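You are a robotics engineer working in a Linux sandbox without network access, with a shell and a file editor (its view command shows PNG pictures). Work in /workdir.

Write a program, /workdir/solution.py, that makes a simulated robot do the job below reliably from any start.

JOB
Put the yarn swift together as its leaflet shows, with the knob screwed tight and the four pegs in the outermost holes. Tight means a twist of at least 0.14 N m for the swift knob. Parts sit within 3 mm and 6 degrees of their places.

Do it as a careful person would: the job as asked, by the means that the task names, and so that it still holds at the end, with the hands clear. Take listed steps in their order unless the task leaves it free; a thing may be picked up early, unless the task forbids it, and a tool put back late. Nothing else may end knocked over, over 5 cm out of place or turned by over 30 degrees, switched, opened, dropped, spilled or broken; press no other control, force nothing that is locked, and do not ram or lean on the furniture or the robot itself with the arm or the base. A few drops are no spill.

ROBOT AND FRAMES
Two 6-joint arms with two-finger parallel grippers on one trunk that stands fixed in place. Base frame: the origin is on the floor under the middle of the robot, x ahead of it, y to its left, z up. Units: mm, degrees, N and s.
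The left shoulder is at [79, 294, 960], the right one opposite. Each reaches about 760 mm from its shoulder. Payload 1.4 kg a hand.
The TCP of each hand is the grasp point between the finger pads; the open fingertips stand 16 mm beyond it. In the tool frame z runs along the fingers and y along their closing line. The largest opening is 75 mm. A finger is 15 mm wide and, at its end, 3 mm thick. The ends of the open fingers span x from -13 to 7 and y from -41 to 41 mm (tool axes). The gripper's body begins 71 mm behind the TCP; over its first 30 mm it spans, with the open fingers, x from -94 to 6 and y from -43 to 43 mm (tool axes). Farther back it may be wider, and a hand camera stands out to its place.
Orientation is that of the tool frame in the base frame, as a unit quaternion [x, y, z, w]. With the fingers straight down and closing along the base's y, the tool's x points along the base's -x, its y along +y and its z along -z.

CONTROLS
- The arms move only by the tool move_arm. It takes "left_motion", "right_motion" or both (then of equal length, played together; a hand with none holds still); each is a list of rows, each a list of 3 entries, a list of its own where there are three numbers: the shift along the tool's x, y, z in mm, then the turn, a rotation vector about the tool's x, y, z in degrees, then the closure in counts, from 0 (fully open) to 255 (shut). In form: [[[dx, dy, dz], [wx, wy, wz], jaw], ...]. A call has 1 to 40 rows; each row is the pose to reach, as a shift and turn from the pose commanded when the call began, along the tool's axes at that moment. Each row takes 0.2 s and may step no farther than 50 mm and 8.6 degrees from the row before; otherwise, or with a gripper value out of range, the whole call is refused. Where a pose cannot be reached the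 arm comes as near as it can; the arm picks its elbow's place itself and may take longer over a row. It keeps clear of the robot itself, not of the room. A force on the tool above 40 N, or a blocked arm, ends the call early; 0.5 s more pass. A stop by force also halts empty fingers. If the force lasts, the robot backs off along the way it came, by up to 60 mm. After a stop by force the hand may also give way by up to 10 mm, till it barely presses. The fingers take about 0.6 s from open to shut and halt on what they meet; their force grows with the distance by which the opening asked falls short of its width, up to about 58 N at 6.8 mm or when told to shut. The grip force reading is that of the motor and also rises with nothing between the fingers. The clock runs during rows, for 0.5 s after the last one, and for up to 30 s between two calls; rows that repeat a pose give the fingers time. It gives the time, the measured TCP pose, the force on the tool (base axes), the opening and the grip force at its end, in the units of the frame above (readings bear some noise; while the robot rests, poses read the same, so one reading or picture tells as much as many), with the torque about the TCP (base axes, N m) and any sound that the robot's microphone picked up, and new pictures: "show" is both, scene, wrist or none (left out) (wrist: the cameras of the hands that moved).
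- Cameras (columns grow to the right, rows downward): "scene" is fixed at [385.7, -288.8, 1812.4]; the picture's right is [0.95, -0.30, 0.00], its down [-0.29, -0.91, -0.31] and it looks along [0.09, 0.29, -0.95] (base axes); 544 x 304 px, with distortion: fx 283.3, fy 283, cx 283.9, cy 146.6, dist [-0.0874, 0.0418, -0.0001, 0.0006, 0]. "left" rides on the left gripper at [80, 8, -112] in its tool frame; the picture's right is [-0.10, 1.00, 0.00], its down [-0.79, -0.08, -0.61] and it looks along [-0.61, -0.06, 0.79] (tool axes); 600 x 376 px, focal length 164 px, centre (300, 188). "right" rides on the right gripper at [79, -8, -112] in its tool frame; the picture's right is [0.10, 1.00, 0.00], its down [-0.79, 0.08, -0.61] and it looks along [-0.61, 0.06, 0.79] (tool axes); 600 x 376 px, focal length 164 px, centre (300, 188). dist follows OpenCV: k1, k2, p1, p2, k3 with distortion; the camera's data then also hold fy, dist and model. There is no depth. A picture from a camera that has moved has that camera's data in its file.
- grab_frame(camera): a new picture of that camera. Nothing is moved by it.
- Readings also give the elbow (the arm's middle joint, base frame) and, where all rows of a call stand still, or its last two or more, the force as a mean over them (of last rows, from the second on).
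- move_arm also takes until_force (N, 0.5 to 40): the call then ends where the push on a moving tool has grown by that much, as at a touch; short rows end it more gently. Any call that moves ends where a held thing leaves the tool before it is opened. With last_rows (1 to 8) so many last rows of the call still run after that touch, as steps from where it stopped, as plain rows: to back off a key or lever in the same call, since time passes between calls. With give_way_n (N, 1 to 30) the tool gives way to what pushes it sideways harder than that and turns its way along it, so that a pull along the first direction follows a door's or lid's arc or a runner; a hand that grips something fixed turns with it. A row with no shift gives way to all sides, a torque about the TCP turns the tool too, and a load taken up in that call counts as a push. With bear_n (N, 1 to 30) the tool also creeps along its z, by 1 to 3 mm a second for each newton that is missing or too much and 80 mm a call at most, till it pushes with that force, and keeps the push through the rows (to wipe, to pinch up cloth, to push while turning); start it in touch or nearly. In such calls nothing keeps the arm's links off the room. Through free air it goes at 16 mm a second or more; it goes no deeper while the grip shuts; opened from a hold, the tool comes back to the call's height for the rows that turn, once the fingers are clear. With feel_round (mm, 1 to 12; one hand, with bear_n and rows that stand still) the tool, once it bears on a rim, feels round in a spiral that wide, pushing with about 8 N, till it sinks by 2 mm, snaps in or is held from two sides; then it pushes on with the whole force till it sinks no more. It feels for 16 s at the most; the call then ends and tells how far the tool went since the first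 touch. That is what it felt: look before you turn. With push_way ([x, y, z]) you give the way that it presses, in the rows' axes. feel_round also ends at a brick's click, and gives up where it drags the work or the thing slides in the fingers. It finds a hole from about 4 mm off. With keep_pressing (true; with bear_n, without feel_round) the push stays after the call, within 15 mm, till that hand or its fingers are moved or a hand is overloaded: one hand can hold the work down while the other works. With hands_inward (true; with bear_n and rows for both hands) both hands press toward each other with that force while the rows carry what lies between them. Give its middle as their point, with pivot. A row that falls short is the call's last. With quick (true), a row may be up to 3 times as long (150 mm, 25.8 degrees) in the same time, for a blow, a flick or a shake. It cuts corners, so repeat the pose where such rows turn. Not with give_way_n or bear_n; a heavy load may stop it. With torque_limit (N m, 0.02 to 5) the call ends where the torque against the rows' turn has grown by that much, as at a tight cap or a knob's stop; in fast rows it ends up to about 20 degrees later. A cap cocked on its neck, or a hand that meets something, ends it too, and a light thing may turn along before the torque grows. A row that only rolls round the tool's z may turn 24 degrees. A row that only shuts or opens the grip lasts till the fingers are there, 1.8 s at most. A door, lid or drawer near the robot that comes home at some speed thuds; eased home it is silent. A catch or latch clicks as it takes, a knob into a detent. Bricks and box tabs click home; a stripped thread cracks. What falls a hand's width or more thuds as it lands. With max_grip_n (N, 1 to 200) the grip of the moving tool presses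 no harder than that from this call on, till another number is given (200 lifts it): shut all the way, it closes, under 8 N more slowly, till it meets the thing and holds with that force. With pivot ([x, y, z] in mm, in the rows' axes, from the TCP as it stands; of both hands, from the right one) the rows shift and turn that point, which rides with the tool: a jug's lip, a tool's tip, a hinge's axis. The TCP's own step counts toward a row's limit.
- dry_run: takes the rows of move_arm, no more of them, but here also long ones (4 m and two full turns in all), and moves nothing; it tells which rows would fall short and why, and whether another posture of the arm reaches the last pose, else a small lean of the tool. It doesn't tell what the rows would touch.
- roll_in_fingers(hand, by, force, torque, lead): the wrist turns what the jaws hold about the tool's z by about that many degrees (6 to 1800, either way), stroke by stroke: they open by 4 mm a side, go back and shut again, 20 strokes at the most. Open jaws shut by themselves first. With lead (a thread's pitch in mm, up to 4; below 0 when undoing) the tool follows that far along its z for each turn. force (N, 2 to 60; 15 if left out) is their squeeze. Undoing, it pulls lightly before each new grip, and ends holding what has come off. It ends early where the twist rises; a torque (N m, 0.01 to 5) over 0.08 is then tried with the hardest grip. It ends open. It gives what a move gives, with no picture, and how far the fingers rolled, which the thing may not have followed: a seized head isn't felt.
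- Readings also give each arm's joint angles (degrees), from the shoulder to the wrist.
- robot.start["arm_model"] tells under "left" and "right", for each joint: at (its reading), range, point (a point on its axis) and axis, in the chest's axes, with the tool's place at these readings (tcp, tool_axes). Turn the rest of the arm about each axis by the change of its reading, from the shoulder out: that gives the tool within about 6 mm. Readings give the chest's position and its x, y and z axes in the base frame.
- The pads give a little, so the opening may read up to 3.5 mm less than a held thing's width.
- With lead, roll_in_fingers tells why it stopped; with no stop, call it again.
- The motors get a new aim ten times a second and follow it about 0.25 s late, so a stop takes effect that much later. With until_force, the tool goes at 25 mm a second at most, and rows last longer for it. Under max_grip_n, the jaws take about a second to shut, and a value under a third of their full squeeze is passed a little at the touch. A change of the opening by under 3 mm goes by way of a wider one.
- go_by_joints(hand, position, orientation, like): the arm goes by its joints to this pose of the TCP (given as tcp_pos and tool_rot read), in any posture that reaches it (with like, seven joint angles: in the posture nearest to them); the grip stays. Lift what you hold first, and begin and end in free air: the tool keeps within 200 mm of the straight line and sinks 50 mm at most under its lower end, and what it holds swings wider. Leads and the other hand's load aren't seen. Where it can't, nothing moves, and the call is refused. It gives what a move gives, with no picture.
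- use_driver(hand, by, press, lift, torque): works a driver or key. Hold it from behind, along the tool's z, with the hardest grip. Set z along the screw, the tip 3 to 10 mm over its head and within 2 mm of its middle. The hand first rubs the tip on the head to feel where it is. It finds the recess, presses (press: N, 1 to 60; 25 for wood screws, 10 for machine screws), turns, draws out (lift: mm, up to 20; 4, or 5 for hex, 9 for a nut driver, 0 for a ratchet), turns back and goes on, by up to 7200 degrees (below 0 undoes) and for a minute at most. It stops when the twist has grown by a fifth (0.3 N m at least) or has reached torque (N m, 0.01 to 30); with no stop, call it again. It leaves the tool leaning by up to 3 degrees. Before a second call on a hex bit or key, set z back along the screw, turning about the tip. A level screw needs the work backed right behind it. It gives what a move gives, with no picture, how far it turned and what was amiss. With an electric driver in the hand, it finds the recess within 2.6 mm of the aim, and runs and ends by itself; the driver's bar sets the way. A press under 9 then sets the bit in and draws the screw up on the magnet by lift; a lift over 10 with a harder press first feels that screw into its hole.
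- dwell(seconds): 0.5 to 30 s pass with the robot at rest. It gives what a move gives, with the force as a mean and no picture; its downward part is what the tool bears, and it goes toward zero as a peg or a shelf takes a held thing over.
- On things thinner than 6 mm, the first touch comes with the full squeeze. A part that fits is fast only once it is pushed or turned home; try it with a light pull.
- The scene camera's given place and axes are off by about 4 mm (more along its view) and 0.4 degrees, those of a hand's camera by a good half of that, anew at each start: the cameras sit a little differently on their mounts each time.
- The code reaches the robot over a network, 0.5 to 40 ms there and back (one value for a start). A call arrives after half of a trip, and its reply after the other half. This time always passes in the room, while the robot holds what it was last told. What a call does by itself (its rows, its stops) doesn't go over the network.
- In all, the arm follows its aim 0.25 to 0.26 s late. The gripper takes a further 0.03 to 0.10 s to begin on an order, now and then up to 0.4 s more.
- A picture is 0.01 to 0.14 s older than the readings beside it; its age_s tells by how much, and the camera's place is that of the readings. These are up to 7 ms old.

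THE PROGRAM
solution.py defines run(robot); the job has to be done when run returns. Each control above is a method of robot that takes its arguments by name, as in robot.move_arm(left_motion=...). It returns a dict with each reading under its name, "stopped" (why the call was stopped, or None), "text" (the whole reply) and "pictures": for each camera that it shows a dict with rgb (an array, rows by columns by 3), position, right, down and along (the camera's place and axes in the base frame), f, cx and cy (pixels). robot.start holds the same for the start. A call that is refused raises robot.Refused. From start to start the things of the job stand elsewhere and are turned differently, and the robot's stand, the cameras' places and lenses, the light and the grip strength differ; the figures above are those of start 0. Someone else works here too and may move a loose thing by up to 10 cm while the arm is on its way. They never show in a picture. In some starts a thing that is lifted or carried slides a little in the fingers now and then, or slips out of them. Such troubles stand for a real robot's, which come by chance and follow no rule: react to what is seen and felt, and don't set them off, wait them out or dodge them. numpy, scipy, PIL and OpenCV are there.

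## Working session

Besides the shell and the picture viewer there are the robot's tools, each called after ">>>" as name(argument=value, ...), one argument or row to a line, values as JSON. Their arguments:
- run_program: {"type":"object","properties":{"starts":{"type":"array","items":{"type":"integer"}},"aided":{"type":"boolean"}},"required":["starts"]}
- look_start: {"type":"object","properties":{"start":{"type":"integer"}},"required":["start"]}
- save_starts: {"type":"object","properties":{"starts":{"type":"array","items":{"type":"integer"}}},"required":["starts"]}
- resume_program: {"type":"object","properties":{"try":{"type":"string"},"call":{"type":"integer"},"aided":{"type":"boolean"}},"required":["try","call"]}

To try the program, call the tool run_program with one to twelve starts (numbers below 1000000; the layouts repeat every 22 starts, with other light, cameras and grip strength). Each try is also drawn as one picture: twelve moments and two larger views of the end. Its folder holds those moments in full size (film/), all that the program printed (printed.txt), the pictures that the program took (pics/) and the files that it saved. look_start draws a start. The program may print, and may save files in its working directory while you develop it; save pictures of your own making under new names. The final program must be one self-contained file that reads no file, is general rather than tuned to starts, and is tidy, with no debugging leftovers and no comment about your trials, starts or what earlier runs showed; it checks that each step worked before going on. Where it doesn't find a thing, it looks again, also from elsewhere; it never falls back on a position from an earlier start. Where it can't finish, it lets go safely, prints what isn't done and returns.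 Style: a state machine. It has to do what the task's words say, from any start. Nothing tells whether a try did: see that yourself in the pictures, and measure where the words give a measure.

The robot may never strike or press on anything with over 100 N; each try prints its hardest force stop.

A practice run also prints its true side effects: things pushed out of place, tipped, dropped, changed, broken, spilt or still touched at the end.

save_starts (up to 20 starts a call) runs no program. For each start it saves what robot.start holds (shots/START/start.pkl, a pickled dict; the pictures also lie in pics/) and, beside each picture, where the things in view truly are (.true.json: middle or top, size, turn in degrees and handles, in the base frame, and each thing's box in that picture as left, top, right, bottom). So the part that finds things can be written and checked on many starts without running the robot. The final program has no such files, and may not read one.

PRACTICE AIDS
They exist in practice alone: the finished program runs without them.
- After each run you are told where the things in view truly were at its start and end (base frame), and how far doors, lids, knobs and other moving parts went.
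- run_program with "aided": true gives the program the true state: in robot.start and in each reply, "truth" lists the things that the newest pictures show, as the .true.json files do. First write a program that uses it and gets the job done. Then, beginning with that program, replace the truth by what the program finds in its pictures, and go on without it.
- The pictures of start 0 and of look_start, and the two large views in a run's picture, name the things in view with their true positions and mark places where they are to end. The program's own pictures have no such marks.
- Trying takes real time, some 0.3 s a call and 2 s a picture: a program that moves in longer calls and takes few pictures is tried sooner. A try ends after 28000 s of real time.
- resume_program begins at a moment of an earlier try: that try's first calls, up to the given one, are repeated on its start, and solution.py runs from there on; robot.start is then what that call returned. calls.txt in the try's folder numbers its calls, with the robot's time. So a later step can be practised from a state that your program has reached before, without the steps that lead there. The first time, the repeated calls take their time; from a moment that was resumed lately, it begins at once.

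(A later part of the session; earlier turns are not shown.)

View /workdir/v/s.png

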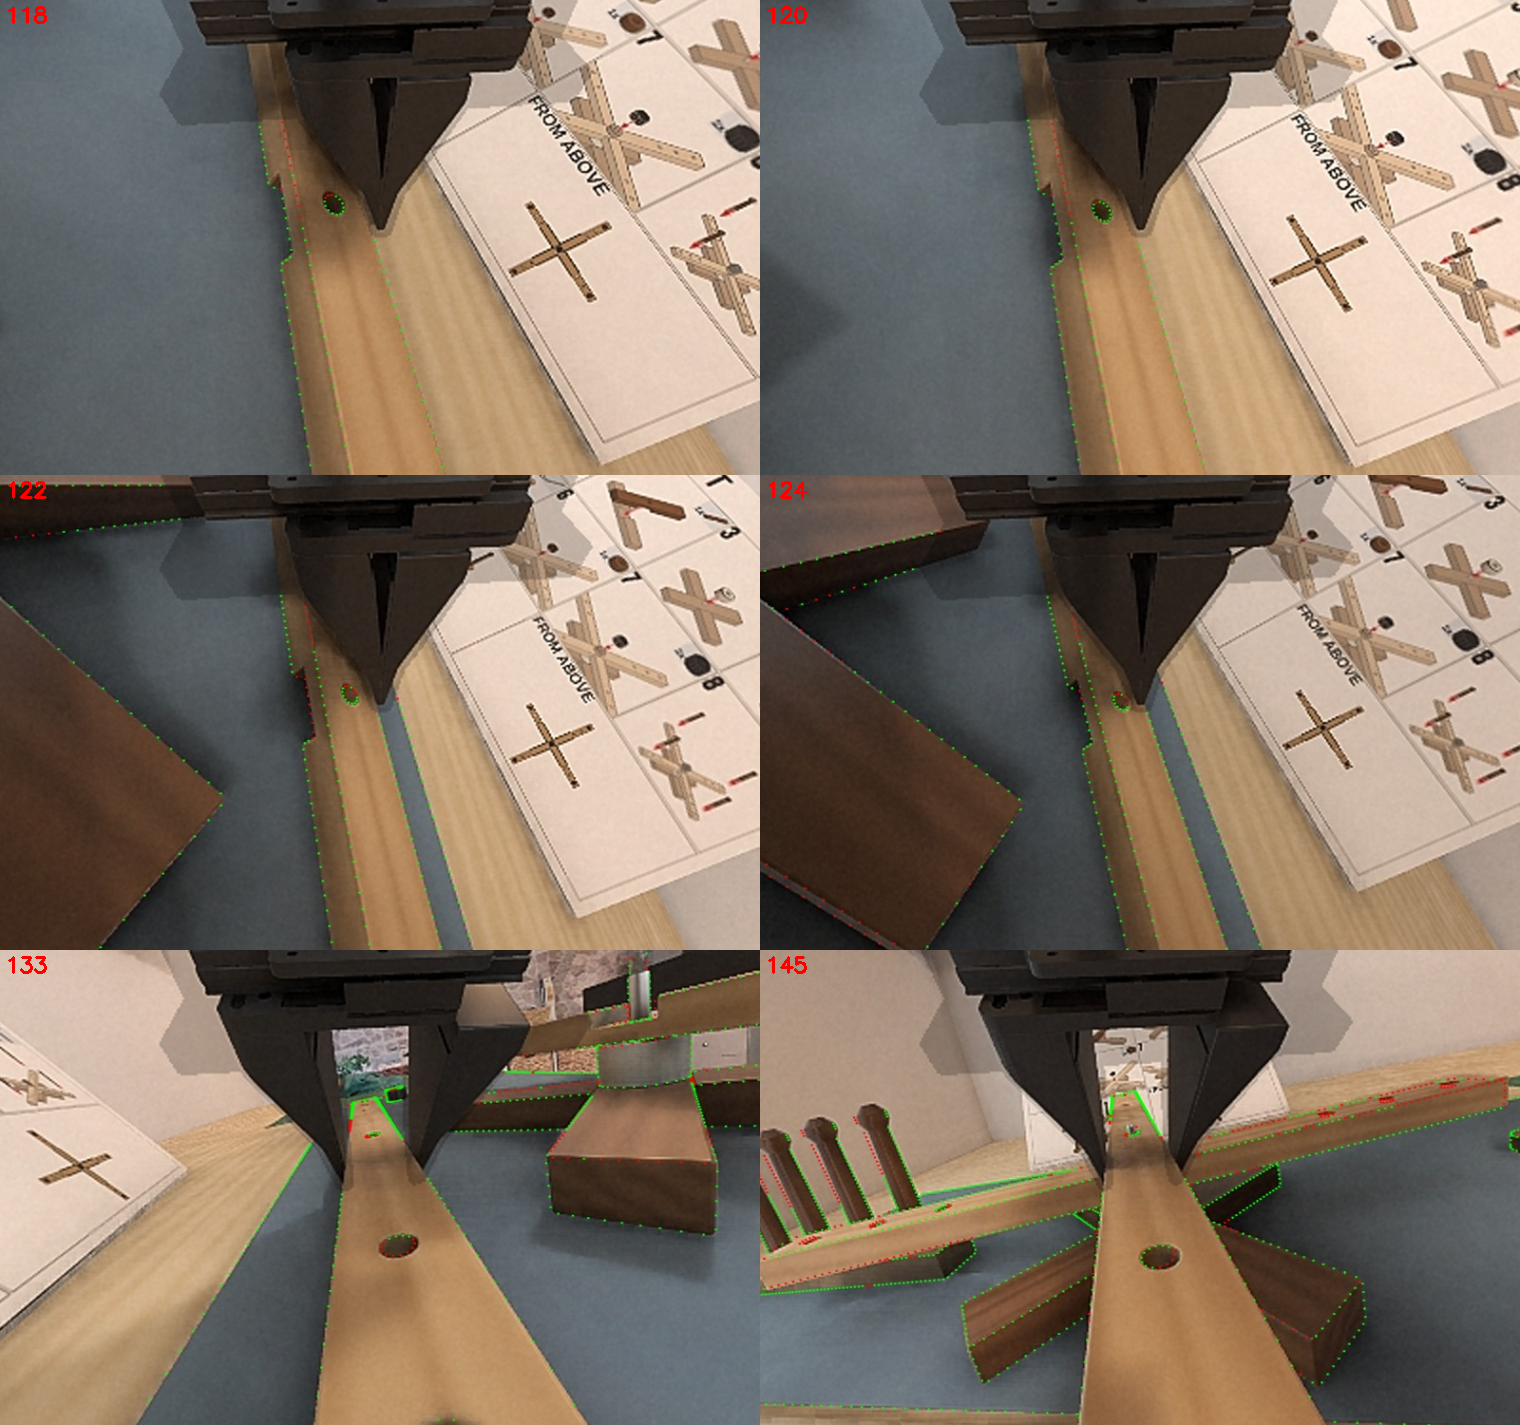

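```bash
cd /workdir; ls; ls dev runs; wc -l src/*.py; cat src/10_math.py src/20_shapes.py
```

```text
dev
pics
runs
shots
solution.py
src
start0
v
dev:
cams.pkl
e1.py
e2.py
e3.py
e4.py
fake.py
geo.pkl
head.py
leaf.py
lib0.py
log.py
mask_left.npy
mask_right.npy
mk
ov.py
p0.py
p_follow.py
rp.py
show.py
t1.py
t10.py
t11.py
t12.py
t13.py
t14.py
t2.py
t3.py
t4.py
t5.py
t6.py
t7.py
t8.py
t9.py
vis0.py
x1.py
x2.py
x3.py
x4.py

runs:
002_start1
004_start0
005_start0
005_start1
006_start0
006_start1
007_start0
008_start0
009_start0
010_start0
011_start0
012_start0
013_start0
014_start0
  117 src/10_math.py
  176 src/20_shapes.py
  206 src/30_vision.py
  293 src/40_hand.py
  146 src/50_bench.py
  185 src/70_skills.py
 1123 total
"""Puts a yarn swift together as its leaflet shows.

The joints are soft and their readings lie, so all places are measured with the hand cameras:
each picture is matched against the edges of the known parts, which corrects both the places of
the parts and an error model of the arm. Units are mm and degrees; poses are 4 x 4 matrices in a
world frame that is tied to the parts board.
"""
import itertools

import cv2
import numpy as np
from scipy.spatial.transform import Rotation

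X, Y, Z = np.eye(3)
inv, norm = np.linalg.inv, np.linalg.norm


class Trouble(Exception):
    """A step did not work out."""


# ---------------------------------------------------------------------------------------- poses

def unit(v):
    return v / (norm(v, axis=-1, keepdims=True) + 1e-12)


def rot(v):
    """Rotation matrices of rotation vectors."""
    v = np.asarray(v, float)
    return Rotation.from_rotvec(v.reshape(-1, 3), degrees=True).as_matrix().reshape(v.shape + (3,))


def spin(axis, angle):
    return rot(np.multiply.outer(angle, axis))


def pose(R=np.eye(3), p=(0, 0, 0)):
    T = np.zeros(np.broadcast_shapes(np.shape(R)[:-2], np.shape(p)[:-1]) + (4, 4))
    T[..., :3, :3], T[..., :3, 3], T[..., 3, 3] = R, p, 1
    return T


def shift(p):
    return pose(p=p)


def twist(x):
    """The pose of a shift and a rotation vector."""
    x = np.asarray(x, float)
    return pose(rot(x[..., 3:]), x[..., :3])


def untwist(T):
    return np.concatenate([T[..., :3, 3], Rotation.from_matrix(T[..., :3, :3]).as_rotvec(degrees=True)], -1)


def about(point, R):
    """The motion that turns by R round a point."""
    return shift(point) @ pose(R) @ shift(-np.asarray(point))


def apply(T, points):
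    moved = np.atleast_2d(points) @ T[..., :3, :3].swapaxes(-1, -2) + T[..., None, :3, 3]
    return moved[..., 0, :] if np.ndim(points) == 1 else moved


def frame(axes, origin):
    return pose(Rotation.from_matrix(np.transpose(axes)).as_matrix(), origin)


def between(A, B, shares):
    """Poses on the straight way from A to B."""
    return A @ twist(np.multiply.outer(shares, untwist(inv(A) @ B)))


def above(T, height):
    return shift(np.multiply.outer(height, Z)) @ T


def eased(length, speed):
    """Shares of a way, one a row, that begin and end slowly."""
    n = int(length / speed * 1.5) + 2
    return .5 - .5 * np.cos(np.pi * np.arange(1, n + 1) / n)


def bearing(v):
    return np.degrees(np.arctan2(v[..., 1], v[..., 0]))


def wrap(angle, period=360):
    return (angle + period / 2) % period - period / 2


def lean(T):
    return np.degrees(np.arccos(np.clip(T[2, 2], -1, 1)))


def upright(T):
    """The pose T without its lean."""
    return pose(spin(Z, bearing(T[:3, 0])), T[:3, 3])


def aim(heading, pitch, roll=0.):
    """Tool axes with the fingers down, then leant toward the heading by pitch, and sideways by roll."""
    return spin(Z, heading) @ spin(-Y, pitch) @ np.diag([-1., 1., -1.]) @ spin(X, roll)


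def grid(*axes):
    return np.array(list(itertools.product(*axes)), float)


def root(cov):
    values, vectors = np.linalg.eigh(cov)
    return vectors * np.sqrt(np.maximum(values, 0))


# ---------------------------------------------------------------------------------------- parts

TABLE_TOP, BOARD_TOP = 740., 749.
BOARD_HALF = np.array([400.1, 149.8])
BOLT_TIP = 82.
PIN = 16.
OUTER_HOLE = 200.
WEIGHTS = dict(foot=.9, spacer=.25, lower=1.4, upper=1.4)

UNKNOWN, BLUE, BIRCH, BEECH, WALNUT, NYLON, BLACK, STEEL, HOLE = range(9)
COLOURS = np.array([[128, 128, 128], [105, 128, 142], [190, 168, 122], [180, 142, 90], [125, 85, 62],
                    [215, 212, 200], [50, 50, 52], [128, 128, 128], [60, 40, 22]], float)


class Shape:
    """Boxes and upright cylinders, with the edges that a camera sees of them."""

    def __init__(self, length, width, height):
        self.length, self.width, self.height = length, width, height
        self.boxes, self.rounds, self.holes, self.edges = [], [], [], []

    @staticmethod
    def segment(a, b, step=4.):
        a, b = np.array(a, float), np.array(b, float)
        n = max(3, round(norm(b - a) / step))
        return a + np.outer(np.arange(n) + .5, b - a) / n, np.tile((b - a) / n, (n, 1))

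    def ring(self, x, z, radius, n):
        out = spin(Z, np.arange(n) * 360 / n)
        self.edges.append((out[:, :, 0] * radius + (x, 0, z), out[:, :, 1] * 2 * np.pi * radius / n))

    def prism(self, outline, half):
        for (x0, z0), (x1, z1) in zip(outline, outline[1:] + outline[:1]):
            self.edges += [self.segment((x0, y, z0), (x1, y, z1)) for y in (-half, half)]
            self.edges.append(self.segment((x0, -half, z0), (x0, half, z0)))

    def hole(self, x, z, radius):
        self.holes.append((x, z, radius))
        self.ring(x, z, radius, 14)

    def round(self, radius, low, high, material, rims=()):
        self.rounds.append((radius, low, high, material))
        for z in rims:
            self.ring(0, z, radius, 28)

    def outline(self, eye):
        """Points and tangents of all edges, with the flanks of the cylinders as seen from the eye."""
        edges = list(self.edges)
        for radius, low, high, _ in self.rounds:
            half = np.degrees(np.arccos(radius / max(norm(eye[:2]), radius)))
            for foot in spin(Z, bearing(eye) + np.array([-half, half]))[:, :, 0] * radius:
                edges.append(self.segment(foot + Z * low, foot + Z * high, 3.))
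        return np.vstack([p for p, _ in edges]), np.vstack([t for _, t in edges])

    def cast(self, eye, rays):
        """For each ray: how far it goes, the material that it meets and whether that faces up."""
        depth, material, top = np.full(len(rays), np.inf), np.zeros(len(rays), int), np.zeros(len(rays), bool)
        with np.errstate(all='ignore'):
            spans = []
            for low, high, stuff in self.boxes:
                a, b = (low - eye) / rays, (high - eye) / rays
                near = np.minimum(a, b)
                spans.append((near.max(1), np.maximum(a, b).min(1), near[:, 2], stuff))
            square, middle = (rays[:, :2] ** 2).sum(1), -rays[:, :2] @ eye[:2]
            for radius, low, high, stuff in self.rounds:
                half = np.sqrt(middle ** 2 - square * (eye[:2] @ eye[:2] - radius ** 2))
                a, b = (low - eye[2]) / rays[:, 2], (high - eye[2]) / rays[:, 2]
                cap = np.minimum(a, b)
                spans.append((np.maximum((middle - half) / square, cap),
                              np.minimum((middle + half) / square, np.maximum(a, b)), cap, stuff))
            for enter, leave, cap, stuff in spans:
                hit = (enter < leave) & (enter > 0) & (enter < depth)
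                depth[hit], material[hit], top[hit] = enter[hit], stuff, (enter == cap)[hit]
            met = eye + rays * depth[:, None]
            for x, z, radius in self.holes:
                material[top & (abs(met[:, 2] - z) < .1) & (np.hypot(met[:, 0] - x, met[:, 1]) < radius)] = HOLE
        return depth, material, top

    def distance(self, points):
        gaps = [abs(points - np.add(low, high) / 2) - np.subtract(high, low) / 2 for low, high, _ in self.boxes]
        gaps += [np.stack([norm(points[..., :2], axis=-1) - radius,
                           abs(points[..., 2] - (low + high) / 2) - (high - low) / 2], -1)
                 for radius, low, high, _ in self.rounds]
        return np.min([norm(np.maximum(g, 0), axis=-1) + np.minimum(g.max(-1), 0) for g in gaps], 0)

    def hull(self):
        """Points that stand for the shape when it is carried past other things."""
        half = self.width / 2
        if self.boxes:
            return grid(np.linspace(-.5, .5, self.length // 14) * self.length, (-half, half), (0, self.height))
        around = spin(Z, np.arange(0, 360, 60))[:, :, 0] * half
        return np.vstack([around + Z * z for z in np.linspace(0, self.height, 2 + self.height // 25)])


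def notched_bar(length, width, height, notch, notch_up, material, holes):
    shape = Shape(length, width, height)
    end, side, gap, low, high, middle = length / 2 - .1, width / 2 - .1, notch / 2 + .1, .85, height - .3, height / 2
    whole, cut = (low, high) if notch_up else (high, low)
    shape.prism([(-end, whole), (end, whole), (end, cut), (gap, cut), (gap, middle), (-gap, middle), (-gap, cut),
                 (-end, cut)], side)
    shape.boxes += [((-end, -side, low), (-gap, side, high), material), ((gap, -side, low), (end, side, high), material),
                    ((-gap - 1, -side, min(whole, middle)), (gap + 1, side, max(whole, middle)), material)]
    for x, radius in holes:
        shape.hole(x, middle if notch_up and x == 0 else high, radius)
    return shape


def disc(radius, height, below, above, bore, material):
    """A short cylinder whose rounded rims show `below` and `above` mm inside its faces."""
    shape = Shape(2 * radius, 2 * radius, height)
    shape.round(radius, below, height - above, material, (below, height - above))
    if bore:
        shape.hole(0, height - above, bore)
    return shape


def make_shapes():
    holes = [(0, 4.1)] + [(x * side, 3.85) for x in (120, 160, OUTER_HOLE) for side in (-1, 1)]
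    base = notched_bar(220, 36, 20, 36.7, True, WALNUT, [])
    base.round(4., 10, 72, STEEL)
    base.round(3.1, 72, BOLT_TIP, STEEL)
    peg = Shape(13.7, 13.7, 126)
    peg.round(3.8, 0, PIN, WALNUT)
    peg.round(6.85, PIN, 110, WALNUT, (PIN,))
    peg.round(8.5, 115, 121, WALNUT)
    rack = Shape(200, 32, 20)
    rack.prism([(-100.2, 0), (100.2, 0), (100.2, 20.1), (-100.2, 20.1)], 16.1)
    rack.boxes.append(((-100.2, -16.1, 0), (100.2, 16.1, 20.1), BIRCH))
    board = Shape(800, 300, 0)
    corners = np.c_[BOARD_HALF * [(-1, -1), (1, -1), (1, 1), (-1, 1)], np.zeros(4)]
    board.edges += [Shape.segment(a, b, 6.) for a, b in zip(corners, np.roll(corners, 1, 0))]
    board.boxes += [(corners[0] - Z * .2, corners[2], BLUE), (corners[0] - Z * 9, corners[2] - Z * .2, BIRCH)]
    return dict(board=board, rack=rack, base=base, peg=peg,
                foot=notched_bar(220, 36, 20, 36.7, False, WALNUT, [(0, 4.4)]),
                lower=notched_bar(440, 30, 18, 30.6, True, BEECH, holes),
                upper=notched_bar(440, 30, 18, 30.6, False, BEECH, holes),
                spacer=disc(18., 22, 1.46, .35, 4.1, NYLON),
                washer=disc(13.75, 12, 1.18, .88, 4.25, WALNUT),
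                knob=disc(15.2, 20, 1., 2.2, 0, BLACK))


SHAPES = make_shapes()


class Node:
    """A pose relative to a parent, with its uncertainty and the correction of a fit under way."""

    def __init__(self, T, parent=None, sigma=0., kind=None):
        self.T, self.parent, self.kind = T, parent, kind
        self.cov = np.diag(np.square(sigma) * np.ones(6))
        self.fix = np.zeros(6)

    @property
    def shape(self):
        return SHAPES[self.kind]

    def world(self):
        local = self.T @ twist(self.fix) if self.fix.any() else self.T
        return local if self.parent is None else self.parent.world() @ local

    def lineage(self):
        return [self] + (self.parent.lineage() if self.parent else [])

    def doubt(self, sigma, axes=None):
        """Add uncertainty, given in the node's own axes or in those of a world pose."""
        T = np.eye(4) if axes is None else inv(self.world()) @ axes
        R = T[:3, :3]
        spread = np.block([[R, np.radians(np.cross(T[:3, 3], R.T).T)], [np.zeros((3, 3)), R]]) * sigma
        self.cov = self.cov + spread @ spread.T

    def put(self, T, parent, sigma):
        """Place the node at the world pose T, to ride on the parent from now on."""
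        self.T, self.parent = T if parent is None else inv(parent.world()) @ T, parent
        self.cov = np.diag(np.square(sigma) * np.ones(6))
```

```bash
cd /workdir; cat src/30_vision.py src/40_hand.py
```

```text
# --------------------------------------------------------------------------------------- vision

TINTS = np.array([[1 / 3, 1 / 3, 1 / 3], [1, 0, -1], [-.5, 1, -.5]], np.float32).T
SCATTER = np.vstack([np.zeros(6), np.random.default_rng(0).normal(size=(1500, 6))])


def tints(rgb):
    """Log brightness and two log colour ratios; their differences don't depend on the light."""
    return np.log(np.maximum(rgb, 0) + 6) @ TINTS


def sample(image, uv):
    return cv2.remap(image, uv.astype(np.float32), None, cv2.INTER_CUBIC, borderMode=cv2.BORDER_REPLICATE)


def select(edges, which):
    return {key: value[which] for key, value in edges.items()}


class View:
    """One picture, taken from the pose of a node."""

    def __init__(self, picture, node):
        self.node, self.f, self.centre = node, picture['f'], np.array([picture['cx'] - .5, picture['cy'] - .5])
        rgb = picture['rgb']
        if picture.get('dist') is not None:
            lens, plain = (np.array([[self.f, 0, self.centre[0]], [0, f, self.centre[1]], [0, 0, 1]])
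                           for f in (picture.get('fy', self.f), self.f))
            rgb = cv2.undistort(rgb, lens, np.array(picture['dist'], float), None, plain)
        self.rgb = rgb.astype(np.float32)
        self.soft = cv2.GaussianBlur(self.rgb, (0, 0), .7)
        self.hidden = np.ones(rgb.shape[:2], np.uint8)
        self.hidden[3:-3, 3:-3] = 0

    def project(self, points):
        seen = apply(inv(self.node.world()), points)
        return seen[..., :2] / np.maximum(seen[..., 2:], 1.) * self.f + self.centre, seen

    def pixels(self, uv):
        rows, columns = self.hidden.shape
        return (uv[..., 1] + .5).clip(0, rows - 1).astype(int), (uv[..., 0] + .5).clip(0, columns - 1).astype(int)

    def shows(self, uv):
        return self.hidden[self.pixels(uv)] == 0

    def hide(self, points):
        """Leave out what lies behind the convex hull of these points."""
        hull = cv2.convexHull(np.round(self.project(points)[0]).astype(np.int32))
        cv2.fillConvexPoly(self.hidden, hull, 1)
        cv2.polylines(self.hidden, [hull], True, 1, 3)

    def cast(self, things, uv):
        camera = self.node.world()
        rays = unit(np.c_[(uv - self.centre) / self.f, np.ones(len(uv))] @ camera[:3, :3].T)
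        depth, material, top = np.full(len(uv), np.inf), np.zeros(len(uv), int), np.ones(len(uv), bool)
        for thing in things:
            into = inv(thing.world())
            d, m, t = thing.shape.cast(apply(into, camera[:3, 3]), rays @ into[:3, :3].T)
            hit = d < depth
            depth[hit], material[hit], top[hit] = d[hit], m[hit], t[hit]
        return depth, material, top

    def facing(self, points, tangents):
        """Pixels of edge points, the normals there and the length that each stands for."""
        uv, seen = self.project(points)
        along = (self.project(points + tangents * .01)[0] - uv) * 100
        return uv, unit(along[:, ::-1] * (-1, 1)), norm(along, axis=1) * (seen[:, 2] > 25)

    def edges(self, things, of=None):
        """The edges that the picture should show, with the change of tint expected across each."""
        eye, parts = self.node.world()[:3, 3], []
        for index, thing in enumerate(things):
            if of is None or thing in of:
                T = thing.world()
                points, tangents = thing.shape.outline(apply(inv(T), eye))
                parts.append((apply(T, points), tangents @ T[:3, :3].T, np.full(len(points), index)))
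        points, tangents, owner = (np.concatenate(column) for column in zip(*parts))
        uv, normal, span = self.facing(points, tangents)
        e = dict(point=points, uv=uv, normal=normal, owner=owner, weight=np.minimum(span / 4, 1))
        e = select(e, (span > 0) & self.shows(uv))
        e = select(e, self.cast(things, e['uv'])[0] > norm(e['point'] - eye, axis=1) - 1.)
        beside = e['uv'] + np.multiply.outer([-.8, .8, -2.2, 2.2], e['normal'])
        material, top = (a.reshape(4, -1) for a in self.cast(things, beside.reshape(-1, 2))[1:])
        tint = np.log(COLOURS[material] * np.where(top | (material == HOLE), 1, .75)[..., None]) @ TINTS
        e['expect'] = (tint[1] - tint[0]) * ~np.isin(material[:2], (UNKNOWN, STEEL)).any(0)[:, None]
        alone = ((material[:2] == material[2:]) & (top[:2] == top[2:])).all(0)
        e['weight'] *= np.where(alone, 1, .25) * np.where(material[0] != material[1], 1, .25 * (top[0] != top[1]))
        return select(e, e['weight'] > 0)

    def measure(self, e, reach):
        """Offsets and scores of the three likeliest edges within reach of each expected one."""
        steps = np.arange(-reach - 2, reach + 2.01, .5)
        uv = e['uv'][:, None] + steps[:, None] * e['normal'][:, None]
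        along = e['normal'][:, None, ::-1] * (-1, 1)
        profile = sum(sample(self.soft, uv + k * along) for k in (-1, 0, 1)) / 3
        slope = norm(profile[:, 2:] - profile[:, :-2], axis=2)
        before, here, after = slope[:, 2:-4], slope[:, 3:-3], slope[:, 4:-2]
        tint = tints(profile)
        change = tint[:, 8:] - tint[:, :-8]
        size, wanted = norm(change, axis=2), norm(e['expect'], axis=1)[:, None]
        alike = np.einsum('nsk,nk->ns', unit(change), unit(e['expect']))
        score = np.where(wanted > 0, np.clip(2 * alike - .6, 0, 1) * np.minimum(size / np.maximum(.6 * wanted, .15), 1),
                         np.minimum(2 * size, .6))
        score *= (here >= before) * (here > after) * np.clip((here - 2) / 6, 0, 1)
        score *= self.shows(uv[:, 2:-6]) * self.shows(uv[:, 6:-2])
        score *= np.sqrt(here / (cv2.dilate(here, np.ones((1, 11))) + 1e-6))
        offset = steps[4:-4] + np.clip(.25 * (before - after) / np.minimum(before - 2 * here + after, -1e-6), -.5, .5)
        best = np.argsort(-score, axis=1)[:, :3]
        return np.take_along_axis(offset, best, 1), np.take_along_axis(score, best, 1)

    def agreement(self, e, points, blur):
        """How well the picture bears out the edges e at each of several sets of points."""
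        tint = cv2.GaussianBlur(tints(self.rgb), (0, 0), blur)
        slope = np.dstack([cv2.Sobel(tint, -1, 1, 0), cv2.Sobel(tint, -1, 0, 1)]) * blur * .47
        slope[self.hidden > 0] = 0
        probe = unit(e['expect']) / np.maximum(norm(e['expect'], axis=1), .3)[:, None]
        probe = np.hstack([probe * e['normal'][:, :1], probe * e['normal'][:, 1:]])
        found = np.einsum('knc,nc->kn', slope[self.pixels(self.project(points)[0])], probe)
        return np.tanh(found) @ e['weight'] / (e['weight'].sum() + 1e-6)


def align(view, things, node):
    """Search the node's uncertainty coarsely for the pose that suits the picture best."""
    carries_camera = node in view.node.lineage()
    moved = [thing for thing in things if (node in thing.lineage()) != carries_camera]
    spread, unspread = root(node.cov), np.linalg.pinv(node.cov, 1e-9)
    for scale, blur in ((1.3, 3.), (.5, 2.), (.2, 1.3)):
        e = view.edges(things, moved)
        telling = np.flatnonzero(e['weight'] * norm(e['expect'], axis=1) > .05)
        if len(telling) < 6:
            return
        e = select(e, telling[::1 + len(telling) // 250])
        fixes = node.fix + scale * SCATTER @ spread.T
        now = node.world()
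        motions = now @ inv(twist(node.fix)) @ twist(fixes) @ inv(now)
        score = view.agreement(e, apply(inv(motions) if carries_camera else motions, e['point']), blur)
        node.fix = fixes[np.argmax(score - .003 * ((fixes @ unspread) * fixes).sum(1))]


class Fit:
    """Moves all uncertain nodes so that the things' edges lie on those in the pictures."""

    def __init__(self, views, things, reaches=(5, 3, 2)):
        self.views, self.things = views, things
        lineages = (item.lineage() for item in things + [view.node for view in views])
        self.nodes = [node for node in dict.fromkeys(itertools.chain(*lineages)) if node.cov.any()]
        self.roots = [root(node.cov) for node in self.nodes]
        self.x = np.concatenate([np.linalg.pinv(r, 1e-5) @ node.fix for r, node in zip(self.roots, self.nodes)])
        self.information = np.eye(len(self.x))
        self.seen, self.matched = np.zeros((2, len(things)))
        for reach in reaches:
            self.improve(reach)

    def rates(self, view, e):
        """How far each edge moves across itself in the picture, for each unknown."""
        seen = view.project(e['point'])[1]
        pull = np.c_[e['normal'], -(e['normal'] * seen[:, :2]).sum(1) / seen[:, 2]] * view.f / seen[:, 2:]
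        pull = pull @ view.node.world()[:3, :3].T
        columns = []
        for node, spread in zip(self.nodes, self.roots):
            T = node.world()
            sign = np.array([node in t.lineage() for t in self.things], float)[e['owner']] - (node in view.node.lineage())
            moment = np.radians(np.cross(e['point'] - T[:3, 3], pull))
            columns.append(np.c_[pull @ T[:3, :3], moment @ T[:3, :3]] @ spread * sign[:, None])
        return np.hstack(columns)

    def improve(self, reach):
        found = [(view, view.edges(self.things)) for view in self.views]
        found = [(self.rates(view, e), *view.measure(e, reach), e['weight'], e['owner'])
                 for view, e in found if len(e['uv'])]
        if not found:
            return
        rates, offsets, scores, weight, owner = (np.concatenate(column) for column in zip(*found))
        step, rows = np.zeros(len(self.x)), np.arange(len(rates))
        for width in np.geomspace(reach * .8, max(.5, reach * .2), 7):
            trust = scores / (1 + ((offsets - (rates @ step)[:, None]) / width) ** 2) ** 2
            chosen = rows, trust.argmax(1)
            gain = trust[chosen] * weight / max(width, .7) ** 2
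            self.information = rates.T @ (rates * gain[:, None]) + np.eye(len(step))
            step = np.linalg.solve(self.information, rates.T @ (gain * offsets[chosen]) - self.x)
        self.x += step
        for node, spread, x in zip(self.nodes, self.roots, self.x.reshape(-1, 6)):
            node.fix = spread @ x
        good = (abs(offsets[chosen] - rates @ step) < 1) & (scores[chosen] > .25)
        self.seen, self.matched = (np.bincount(owner, w, len(self.things)) for w in (weight, weight * good))

    def shown(self, *things):
        """How much edge of these things the pictures should show, in pieces of four pixels."""
        return sum(self.seen[self.things.index(thing)] for thing in things)

    def match(self, *things):
        """The share of that edge which was found."""
        return sum(self.matched[self.things.index(thing)] for thing in things) / (self.shown(*things) + 1e-6)

    def keep(self):
        cov = inv(self.information)
        for i, (node, spread) in enumerate(zip(self.nodes, self.roots)):
            node.T = node.T @ twist(node.fix)
            node.cov = spread @ cov[6 * i:6 * i + 6, 6 * i:6 * i + 6] @ spread.T
        self.drop()

    def drop(self):
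        for node in self.nodes:
            node.fix = np.zeros(6)


# ----------------------------------------------------------------------------------------- arms

class Kinematics:
    """The arm as its readings describe it."""

    JOINTS = [0, 1, 3, 4, 5, 6]

    def __init__(self, start, side):
        model, chest = start['arm_model'][side], frame(start['chest axes'], start['chest position'])
        self.at, self.limits, points, axes = (np.array(model[key], float)[self.JOINTS]
                                              for key in ('at', 'range', 'point', 'axis'))
        self.points, self.axes = apply(chest, points), unit(axes @ chest[:3, :3].T)
        self.tool = chest @ frame(model['tool_axes'], model['tcp'])
        self.outward = np.cross(self.axes[1], Z)
        self.wrist = self.points[4] + self.axes[4] * ((self.points[5] - self.points[4]) @ self.axes[4])

    def links(self, q):
        R = rot(self.axes * (q - self.at)[..., None])
        turns = pose(R, self.points - (R @ self.points[..., None])[..., 0])
        return np.stack(list(itertools.accumulate(np.moveaxis(turns, -3, 0), np.matmul)), -3)

    def forward(self, q):
        return self.links(q)[..., -1, :, :] @ self.tool

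    def screws(self, q):
        """The joints' axes and the motion of the TCP for a radian of each."""
        links = self.links(q)
        axes = (links[..., :3, :3] @ self.axes[..., None])[..., 0]
        points = (links[..., :3, :3] @ self.points[..., None])[..., 0] + links[..., :3, 3]
        return axes, np.cross(axes, (links[..., -1:, :, :] @ self.tool)[..., :3, 3] - points)

    def inverse(self, T):
        """Joint angles with the elbow up, and the room left: mm of reach or degrees to a limit."""
        def flat(v):
            return v @ self.outward + 1j * v[..., 2]

        def angle(a, b, axis):
            return np.degrees(np.arctan2(np.cross(a, b) @ axis, b @ a))

        p = self.points
        wrist = apply(T @ inv(self.tool), self.wrist) - p[0]
        turn = wrap(bearing(wrist) - bearing(self.outward))
        back = spin(-Z, turn)
        wrist, R = (back @ wrist[..., None])[..., 0] + p[0], back @ T[..., :3, :3]
        pitch = np.angle(flat(R[..., 2]) / flat(self.tool[:3, 2]))
        target = flat(wrist - p[1]) - flat(self.wrist - p[3]) * np.exp(1j * pitch)
        upper, fore = flat(p[2] - p[1]), flat(p[3] - p[2])
        a, b, c = abs(upper), abs(fore), abs(target)
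        rise = np.angle(target) + np.arccos(np.clip((a * a + c * c - b * b) / (2 * a * c), -1, 1))
        shoulder = np.angle(upper) - rise
        elbow = np.angle(fore) - np.angle(target - a * np.exp(1j * rise)) - shoulder
        R = spin(self.axes[1], np.degrees(pitch)) @ R
        sway = angle(self.tool[:3, 2], R[..., 2], self.axes[4])
        roll = angle(self.tool[:3, 0], (spin(-self.axes[4], sway) @ R)[..., 0], self.axes[5])
        q = self.at + np.stack([turn * self.axes[0, 2], *np.degrees([shoulder, elbow, -pitch - shoulder - elbow]),
                                sway, roll], -1)
        q[..., 5] = wrap(q[..., 5])
        return q, np.minimum(a + b - c, np.minimum(q - self.limits[:, 0], self.limits[:, 1] - q).min(-1))


class Calibration:
    """A Kalman filter for the difference between where the tool is read and where it is.

    Each joint has an offset, a scale error, play and a sag under load. The arm's foot and the
    tool are each a little off, and a last term takes up what holds only near the present posture.
    """

    FOOT, TOOL, LOCAL = slice(24, 30), slice(30, 36), slice(36, 42)
    SIGMA = np.r_[np.c_[(1, 1.5, 1.5, 3, 4, 4), [.4] * 6, (.2, .1, .1, .1, .1, .1), [.3] * 6].ravel(),
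                  12, 12, 8, .8, .8, 1, 1, 1, 1, .3, .3, .3, .8, .8, .8, .15, .15, .15]
    MIDDLE = np.array([0, 45, 80, 45, 90, 0])

    def __init__(self, kinematics):
        self.kinematics = kinematics
        self.x, self.cov = np.zeros(len(self.SIGMA)), np.diag(self.SIGMA ** 2)

    def terms(self, q, lag):
        sag = -self.kinematics.screws(q)[1][..., 2] / 300
        return np.stack(np.broadcast_arrays(1., (q - self.MIDDLE) / 57, np.tanh(lag / .2), sag), -1)

    def offsets(self, q, lag):
        return (self.terms(q, lag) * self.x[:24].reshape(6, 4)).sum(-1)

    def ends(self):
        origin = shift(self.kinematics.points[0])
        return origin @ twist(self.x[self.FOOT]) @ inv(origin), twist(self.x[self.TOOL] + self.x[self.LOCAL])

    def forward(self, true_q):
        foot, tool = self.ends()
        return foot @ self.kinematics.forward(true_q) @ tool

    def inverse(self, T):
        """True joint angles for world poses, and the room left."""
        foot, tool = self.ends()
        q, room = self.kinematics.inverse(inv(foot) @ T @ inv(tool))
        read, limits = q - self.x[:24:4], self.kinematics.limits
        return q, np.minimum(room, np.minimum(read - limits[:, 0], limits[:, 1] - read).min(-1))

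    def reading(self, true_q, lag):
        return true_q - self.offsets(true_q - self.x[:24:4], lag)

    def rates(self, q, lag):
        """The tool's motion, in its own axes, for each unknown."""
        true_q = q + self.offsets(q, lag)
        T = self.kinematics.forward(true_q)
        axes, motions = self.kinematics.screws(true_q)
        axes, motions = np.vstack([axes, np.zeros((3, 3)), np.eye(3)]), np.radians(motions)
        motions = np.vstack([motions, np.eye(3), np.radians(np.cross(np.eye(3), T[:3, 3] - self.kinematics.points[0]))])
        screws = np.c_[motions @ T[:3, :3], axes @ T[:3, :3]].T
        return np.c_[(screws[:, :6, None] * self.terms(q, lag)).reshape(6, 24), screws[:, 6:], np.eye(6), np.eye(6)]

    def moved(self, degrees):
        fade = np.ones(len(self.x))
        fade[self.LOCAL] = np.exp(-degrees / 25 - .02)
        self.x *= fade
        self.cov = self.cov * np.outer(fade, fade) + np.diag((1 - fade ** 2 + 2e-5) * self.SIGMA ** 2)

    def learn(self, q, lag, T, cov):
        """Take over a tool pose T, known to within cov, that a fit has made of this filter's own guess."""
        for _ in range(3):
            rates = self.rates(q, lag)
            guess = rates @ self.cov @ rates.T
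            gain = self.cov @ rates.T @ inv(guess)
            self.x += gain @ untwist(inv(self.forward(q + self.offsets(q, lag))) @ T)
        self.cov = self.cov - gain @ (guess - cov) @ gain.T


OPEN = 74.9
FINGERTIP = np.array([7., 0., 16.4])
MOUNTS = dict(left=(79.56, 7.84, -111.79, -28.44, -31.37, 91.79), right=(79.49, -7.8, -111.35, -30.58, -27.72, 81.09))
FINGER_OUTLINE = np.array([[11., 20.57, -61.85], [7.42, 23.96, -54.83], [6.63, 7.24, -12.75], [6.93, 1.6, 16.42],
                           [-1.26, -.07, 15.44], [-14.67, -.02, 3.84], [-50.98, 2.07, -39.08]])
FINGER_SECTIONS = [(16, -2, 3), (8, -11, 3.5), (0, -18, 5), (-13, -29, 7.5), (-27, -41, 13), (-40, -52, 18), (-55, -75, 24)]
FINGER = np.vstack([grid(np.linspace(far, 7, 3), (0, thick), (z,)) for z, far, thick in FINGER_SECTIONS])


def on_both_fingers(points, width):
    return [(points + Y * width / 2) * (1, side, 1) for side in (-1, 1)]


def gripper_balls(width):
    """Centres and radii of balls that stand for the fingers, the body, the wrist and the camera."""
    body = grid(np.linspace(-88, 2, 6), np.linspace(-1, 1, 7) * (37 + width / 4), (-68, -92))
    rest = [(-44, 0, -120, 34), (-44, 0, -166, 38), (82, 0, -114, 24), (50, 0, -122, 10), (25, 0, -128, 10)]
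    fingers = np.vstack(on_both_fingers(FINGER, width))
    return np.vstack([np.c_[fingers, np.zeros(len(fingers))], np.c_[body, np.full(len(body), 8)], rest])


class FingerView(View):
    """A picture in which the outline of the open fingers is looked for, in the tool's frame."""

    def edges(self, things, of=None):
        parts = [(points, tangents * side) for side, outline in zip((-1, 1), on_both_fingers(FINGER_OUTLINE, OPEN))
                 for points, tangents in map(Shape.segment, outline, outline[1:])]
        points, tangents = (np.vstack(column) for column in zip(*parts))
        uv, normal, _ = self.facing(points, tangents)
        return dict(point=points, uv=uv, normal=normal, owner=np.zeros(len(uv), int), weight=np.ones(len(uv)),
                    expect=np.tile(X * .6, (len(uv), 1)))


class Hand:
    """One arm with its gripper and camera, moved in the world frame."""

    LAG = np.array([.25, .7, .35, .45, .42, .4])
    STIFFNESS = np.array([1400, 1400, 1400, 350, 250, 250])

    def __init__(self, robot, side):
        self.robot, self.side = robot, side
        self.kinematics = Kinematics(robot.start, side)
        self.calibration = Calibration(self.kinematics)
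        self.node = Node(np.eye(4))
        self.mount = Node(twist(MOUNTS[side]), None, (2.2, 2.2, 2.2, .25, .25, .25))
        self.command = self.q = self.joints_of(robot.start)
        self.jaw, self.load, self.adrift = 0, None, False
        self.read(robot.start)

    @property
    def T(self):
        return self.node.T

    @property
    def lag(self):
        return self.command - self.q

    @property
    def true_q(self):
        return self.q + self.calibration.offsets(self.q, self.lag)

    def joints_of(self, reply):
        R = Rotation.from_quat(reply[self.side + '_tool_rot']).as_matrix()
        return self.kinematics.inverse(pose(R, reply[self.side + '_tcp_pos']))[0]

    def read(self, reply):
        last, self.q = self.q, self.joints_of(reply)
        self.width = reply[self.side + '_width']
        self.force, self.torque = (np.array(reply[self.side + key]) for key in ('_wrist_force', '_torque'))
        self.predict(norm(self.q - last))

    def predict(self, degrees_moved):
        self.calibration.moved(degrees_moved)
        self.node.T = self.calibration.forward(self.true_q)
        rates = self.calibration.rates(self.q, self.lag)
        self.node.cov = rates @ self.calibration.cov @ rates.T

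    def picture(self):
        self.predict(0.)
        return self.robot.grab_frame(camera=self.side)['pictures'][self.side]

    def measure_mount(self, pictures):
        """Find where the camera sits, from the open fingers in its pictures."""
        views, fingers = [FingerView(picture, self.mount) for picture in pictures], [Node(np.eye(4))]
        align(views[-1], fingers, self.mount)
        fit = Fit(views, fingers, (3, 2))
        if fit.match(*fingers) < .4:
            fit.drop()
            return False
        fit.keep()
        return True

    def view(self, picture):
        view = View(picture, Node(self.mount.T, self.node))
        for part in (FINGER[:24], FINGER[18:]):
            for finger in on_both_fingers(part, self.width):
                view.hide(apply(self.T, finger))
        slides = max(52, self.width / 2 + 25)
        for block in (((-60, 11), (-slides, slides), (-58, -66)), ((-60, 0), (-47, 47), (-66, -105)),
                      ((-60, -12), (-33, 33), (-95, -170))):
            view.hide(apply(self.T, grid(*block)))
        return view

    def learn(self):
        self.calibration.learn(self.q, self.lag, self.node.T, self.node.cov)

    def send(self, commands, jaws, **options):
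        """Play joint commands, one a row; raises Trouble if the robot stops on the way."""
        rows, last, last_jaw = [], self.command, self.jaw
        for command, jaw in zip(commands, jaws):
            step = untwist(inv(self.kinematics.forward(last)) @ self.kinematics.forward(command))
            n = int(max(norm(step[:3]) / 44, norm(step[3:]) / 7.8)) + 1
            rows += [(last + (command - last) * k / n, jaw if k == n else last_jaw) for k in range(1, n + 1)]
            last, last_jaw = command, jaw
        for first in range(0, len(rows), 40):
            part, jaws = zip(*rows[first:first + 40])
            steps = untwist(inv(self.kinematics.forward(self.command)) @ self.kinematics.forward(np.array(part)))
            motion = [[step[:3].tolist(), step[3:].tolist(), int(jaw)] for step, jaw in zip(steps, jaws)]
            reply = self.robot.move_arm(**{self.side + '_motion': motion}, **options)
            self.command, self.jaw = part[-1], jaws[-1]
            if reply['stopped']:
                self.command, self.adrift = self.joints_of(reply), True
            self.read(reply)
            if reply['stopped']:
                raise Trouble(f"the {self.side} arm stopped: {reply['stopped']}")

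    def lead(self, path):
        """Commands for a path of true joint angles, each ahead by what friction will hold the joint back."""
        weight = WEIGHTS.get(self.load.kind, 0) if self.load else 0
        bearing_load = weight * self.kinematics.screws(path)[1][..., 2] / self.STIFFNESS
        lag, lags = self.lag, []
        for step, steady in zip(np.diff(np.vstack([self.true_q, path]), axis=0), bearing_load):
            change = steady + self.LAG * np.sign(step) - lag
            lag = lag + change * np.minimum(abs(step) / np.where(change * step > 0, .4, 3.), 1)
            lags.append(lag)
        return self.calibration.reading(path, np.array(lags)) + lags

    def follow(self, path, jaw=None, **options):
        commands = list(self.lead(path))
        self.send(commands + commands[-1:], [self.jaw if jaw is None else jaw] * (len(commands) + 1), **options)

    def line(self, goal, speed=12., **options):
        """Go straight to a pose, by at most `speed` mm a row."""
        step = untwist(inv(self.T) @ goal)
        shares = eased(max(norm(step[:3]), 4 * norm(step[3:])), speed)
        path, room = self.calibration.inverse(between(self.T, goal, shares))
        if room[-1] < 1 or room.min() < min(room[0], 1) - 1:
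            raise Trouble(f'the {self.side} arm cannot reach that far')
        self.follow(path, **options)

    def grip(self, width, force=200., rows=4):
        self.send([self.command] * rows, [jaw_for(width)] * rows, max_grip_n=force)

    def anchor(self):
        """After a stop the commanded pose is unknown: name it anew. Only in free air."""
        T = self.kinematics.forward(self.q)
        reply = self.robot.go_by_joints(hand=self.side, position=T[:3, 3].tolist(),
                                        orientation=Rotation.from_matrix(T[:3, :3]).as_quat().tolist())
        self.command, self.adrift = self.q, False
        self.read(reply)


def jaw_for(width):
    return round(float(np.interp(width, (0, 16, 31.2, 46, OPEN), (255, 200, 150, 100, 0))))
```

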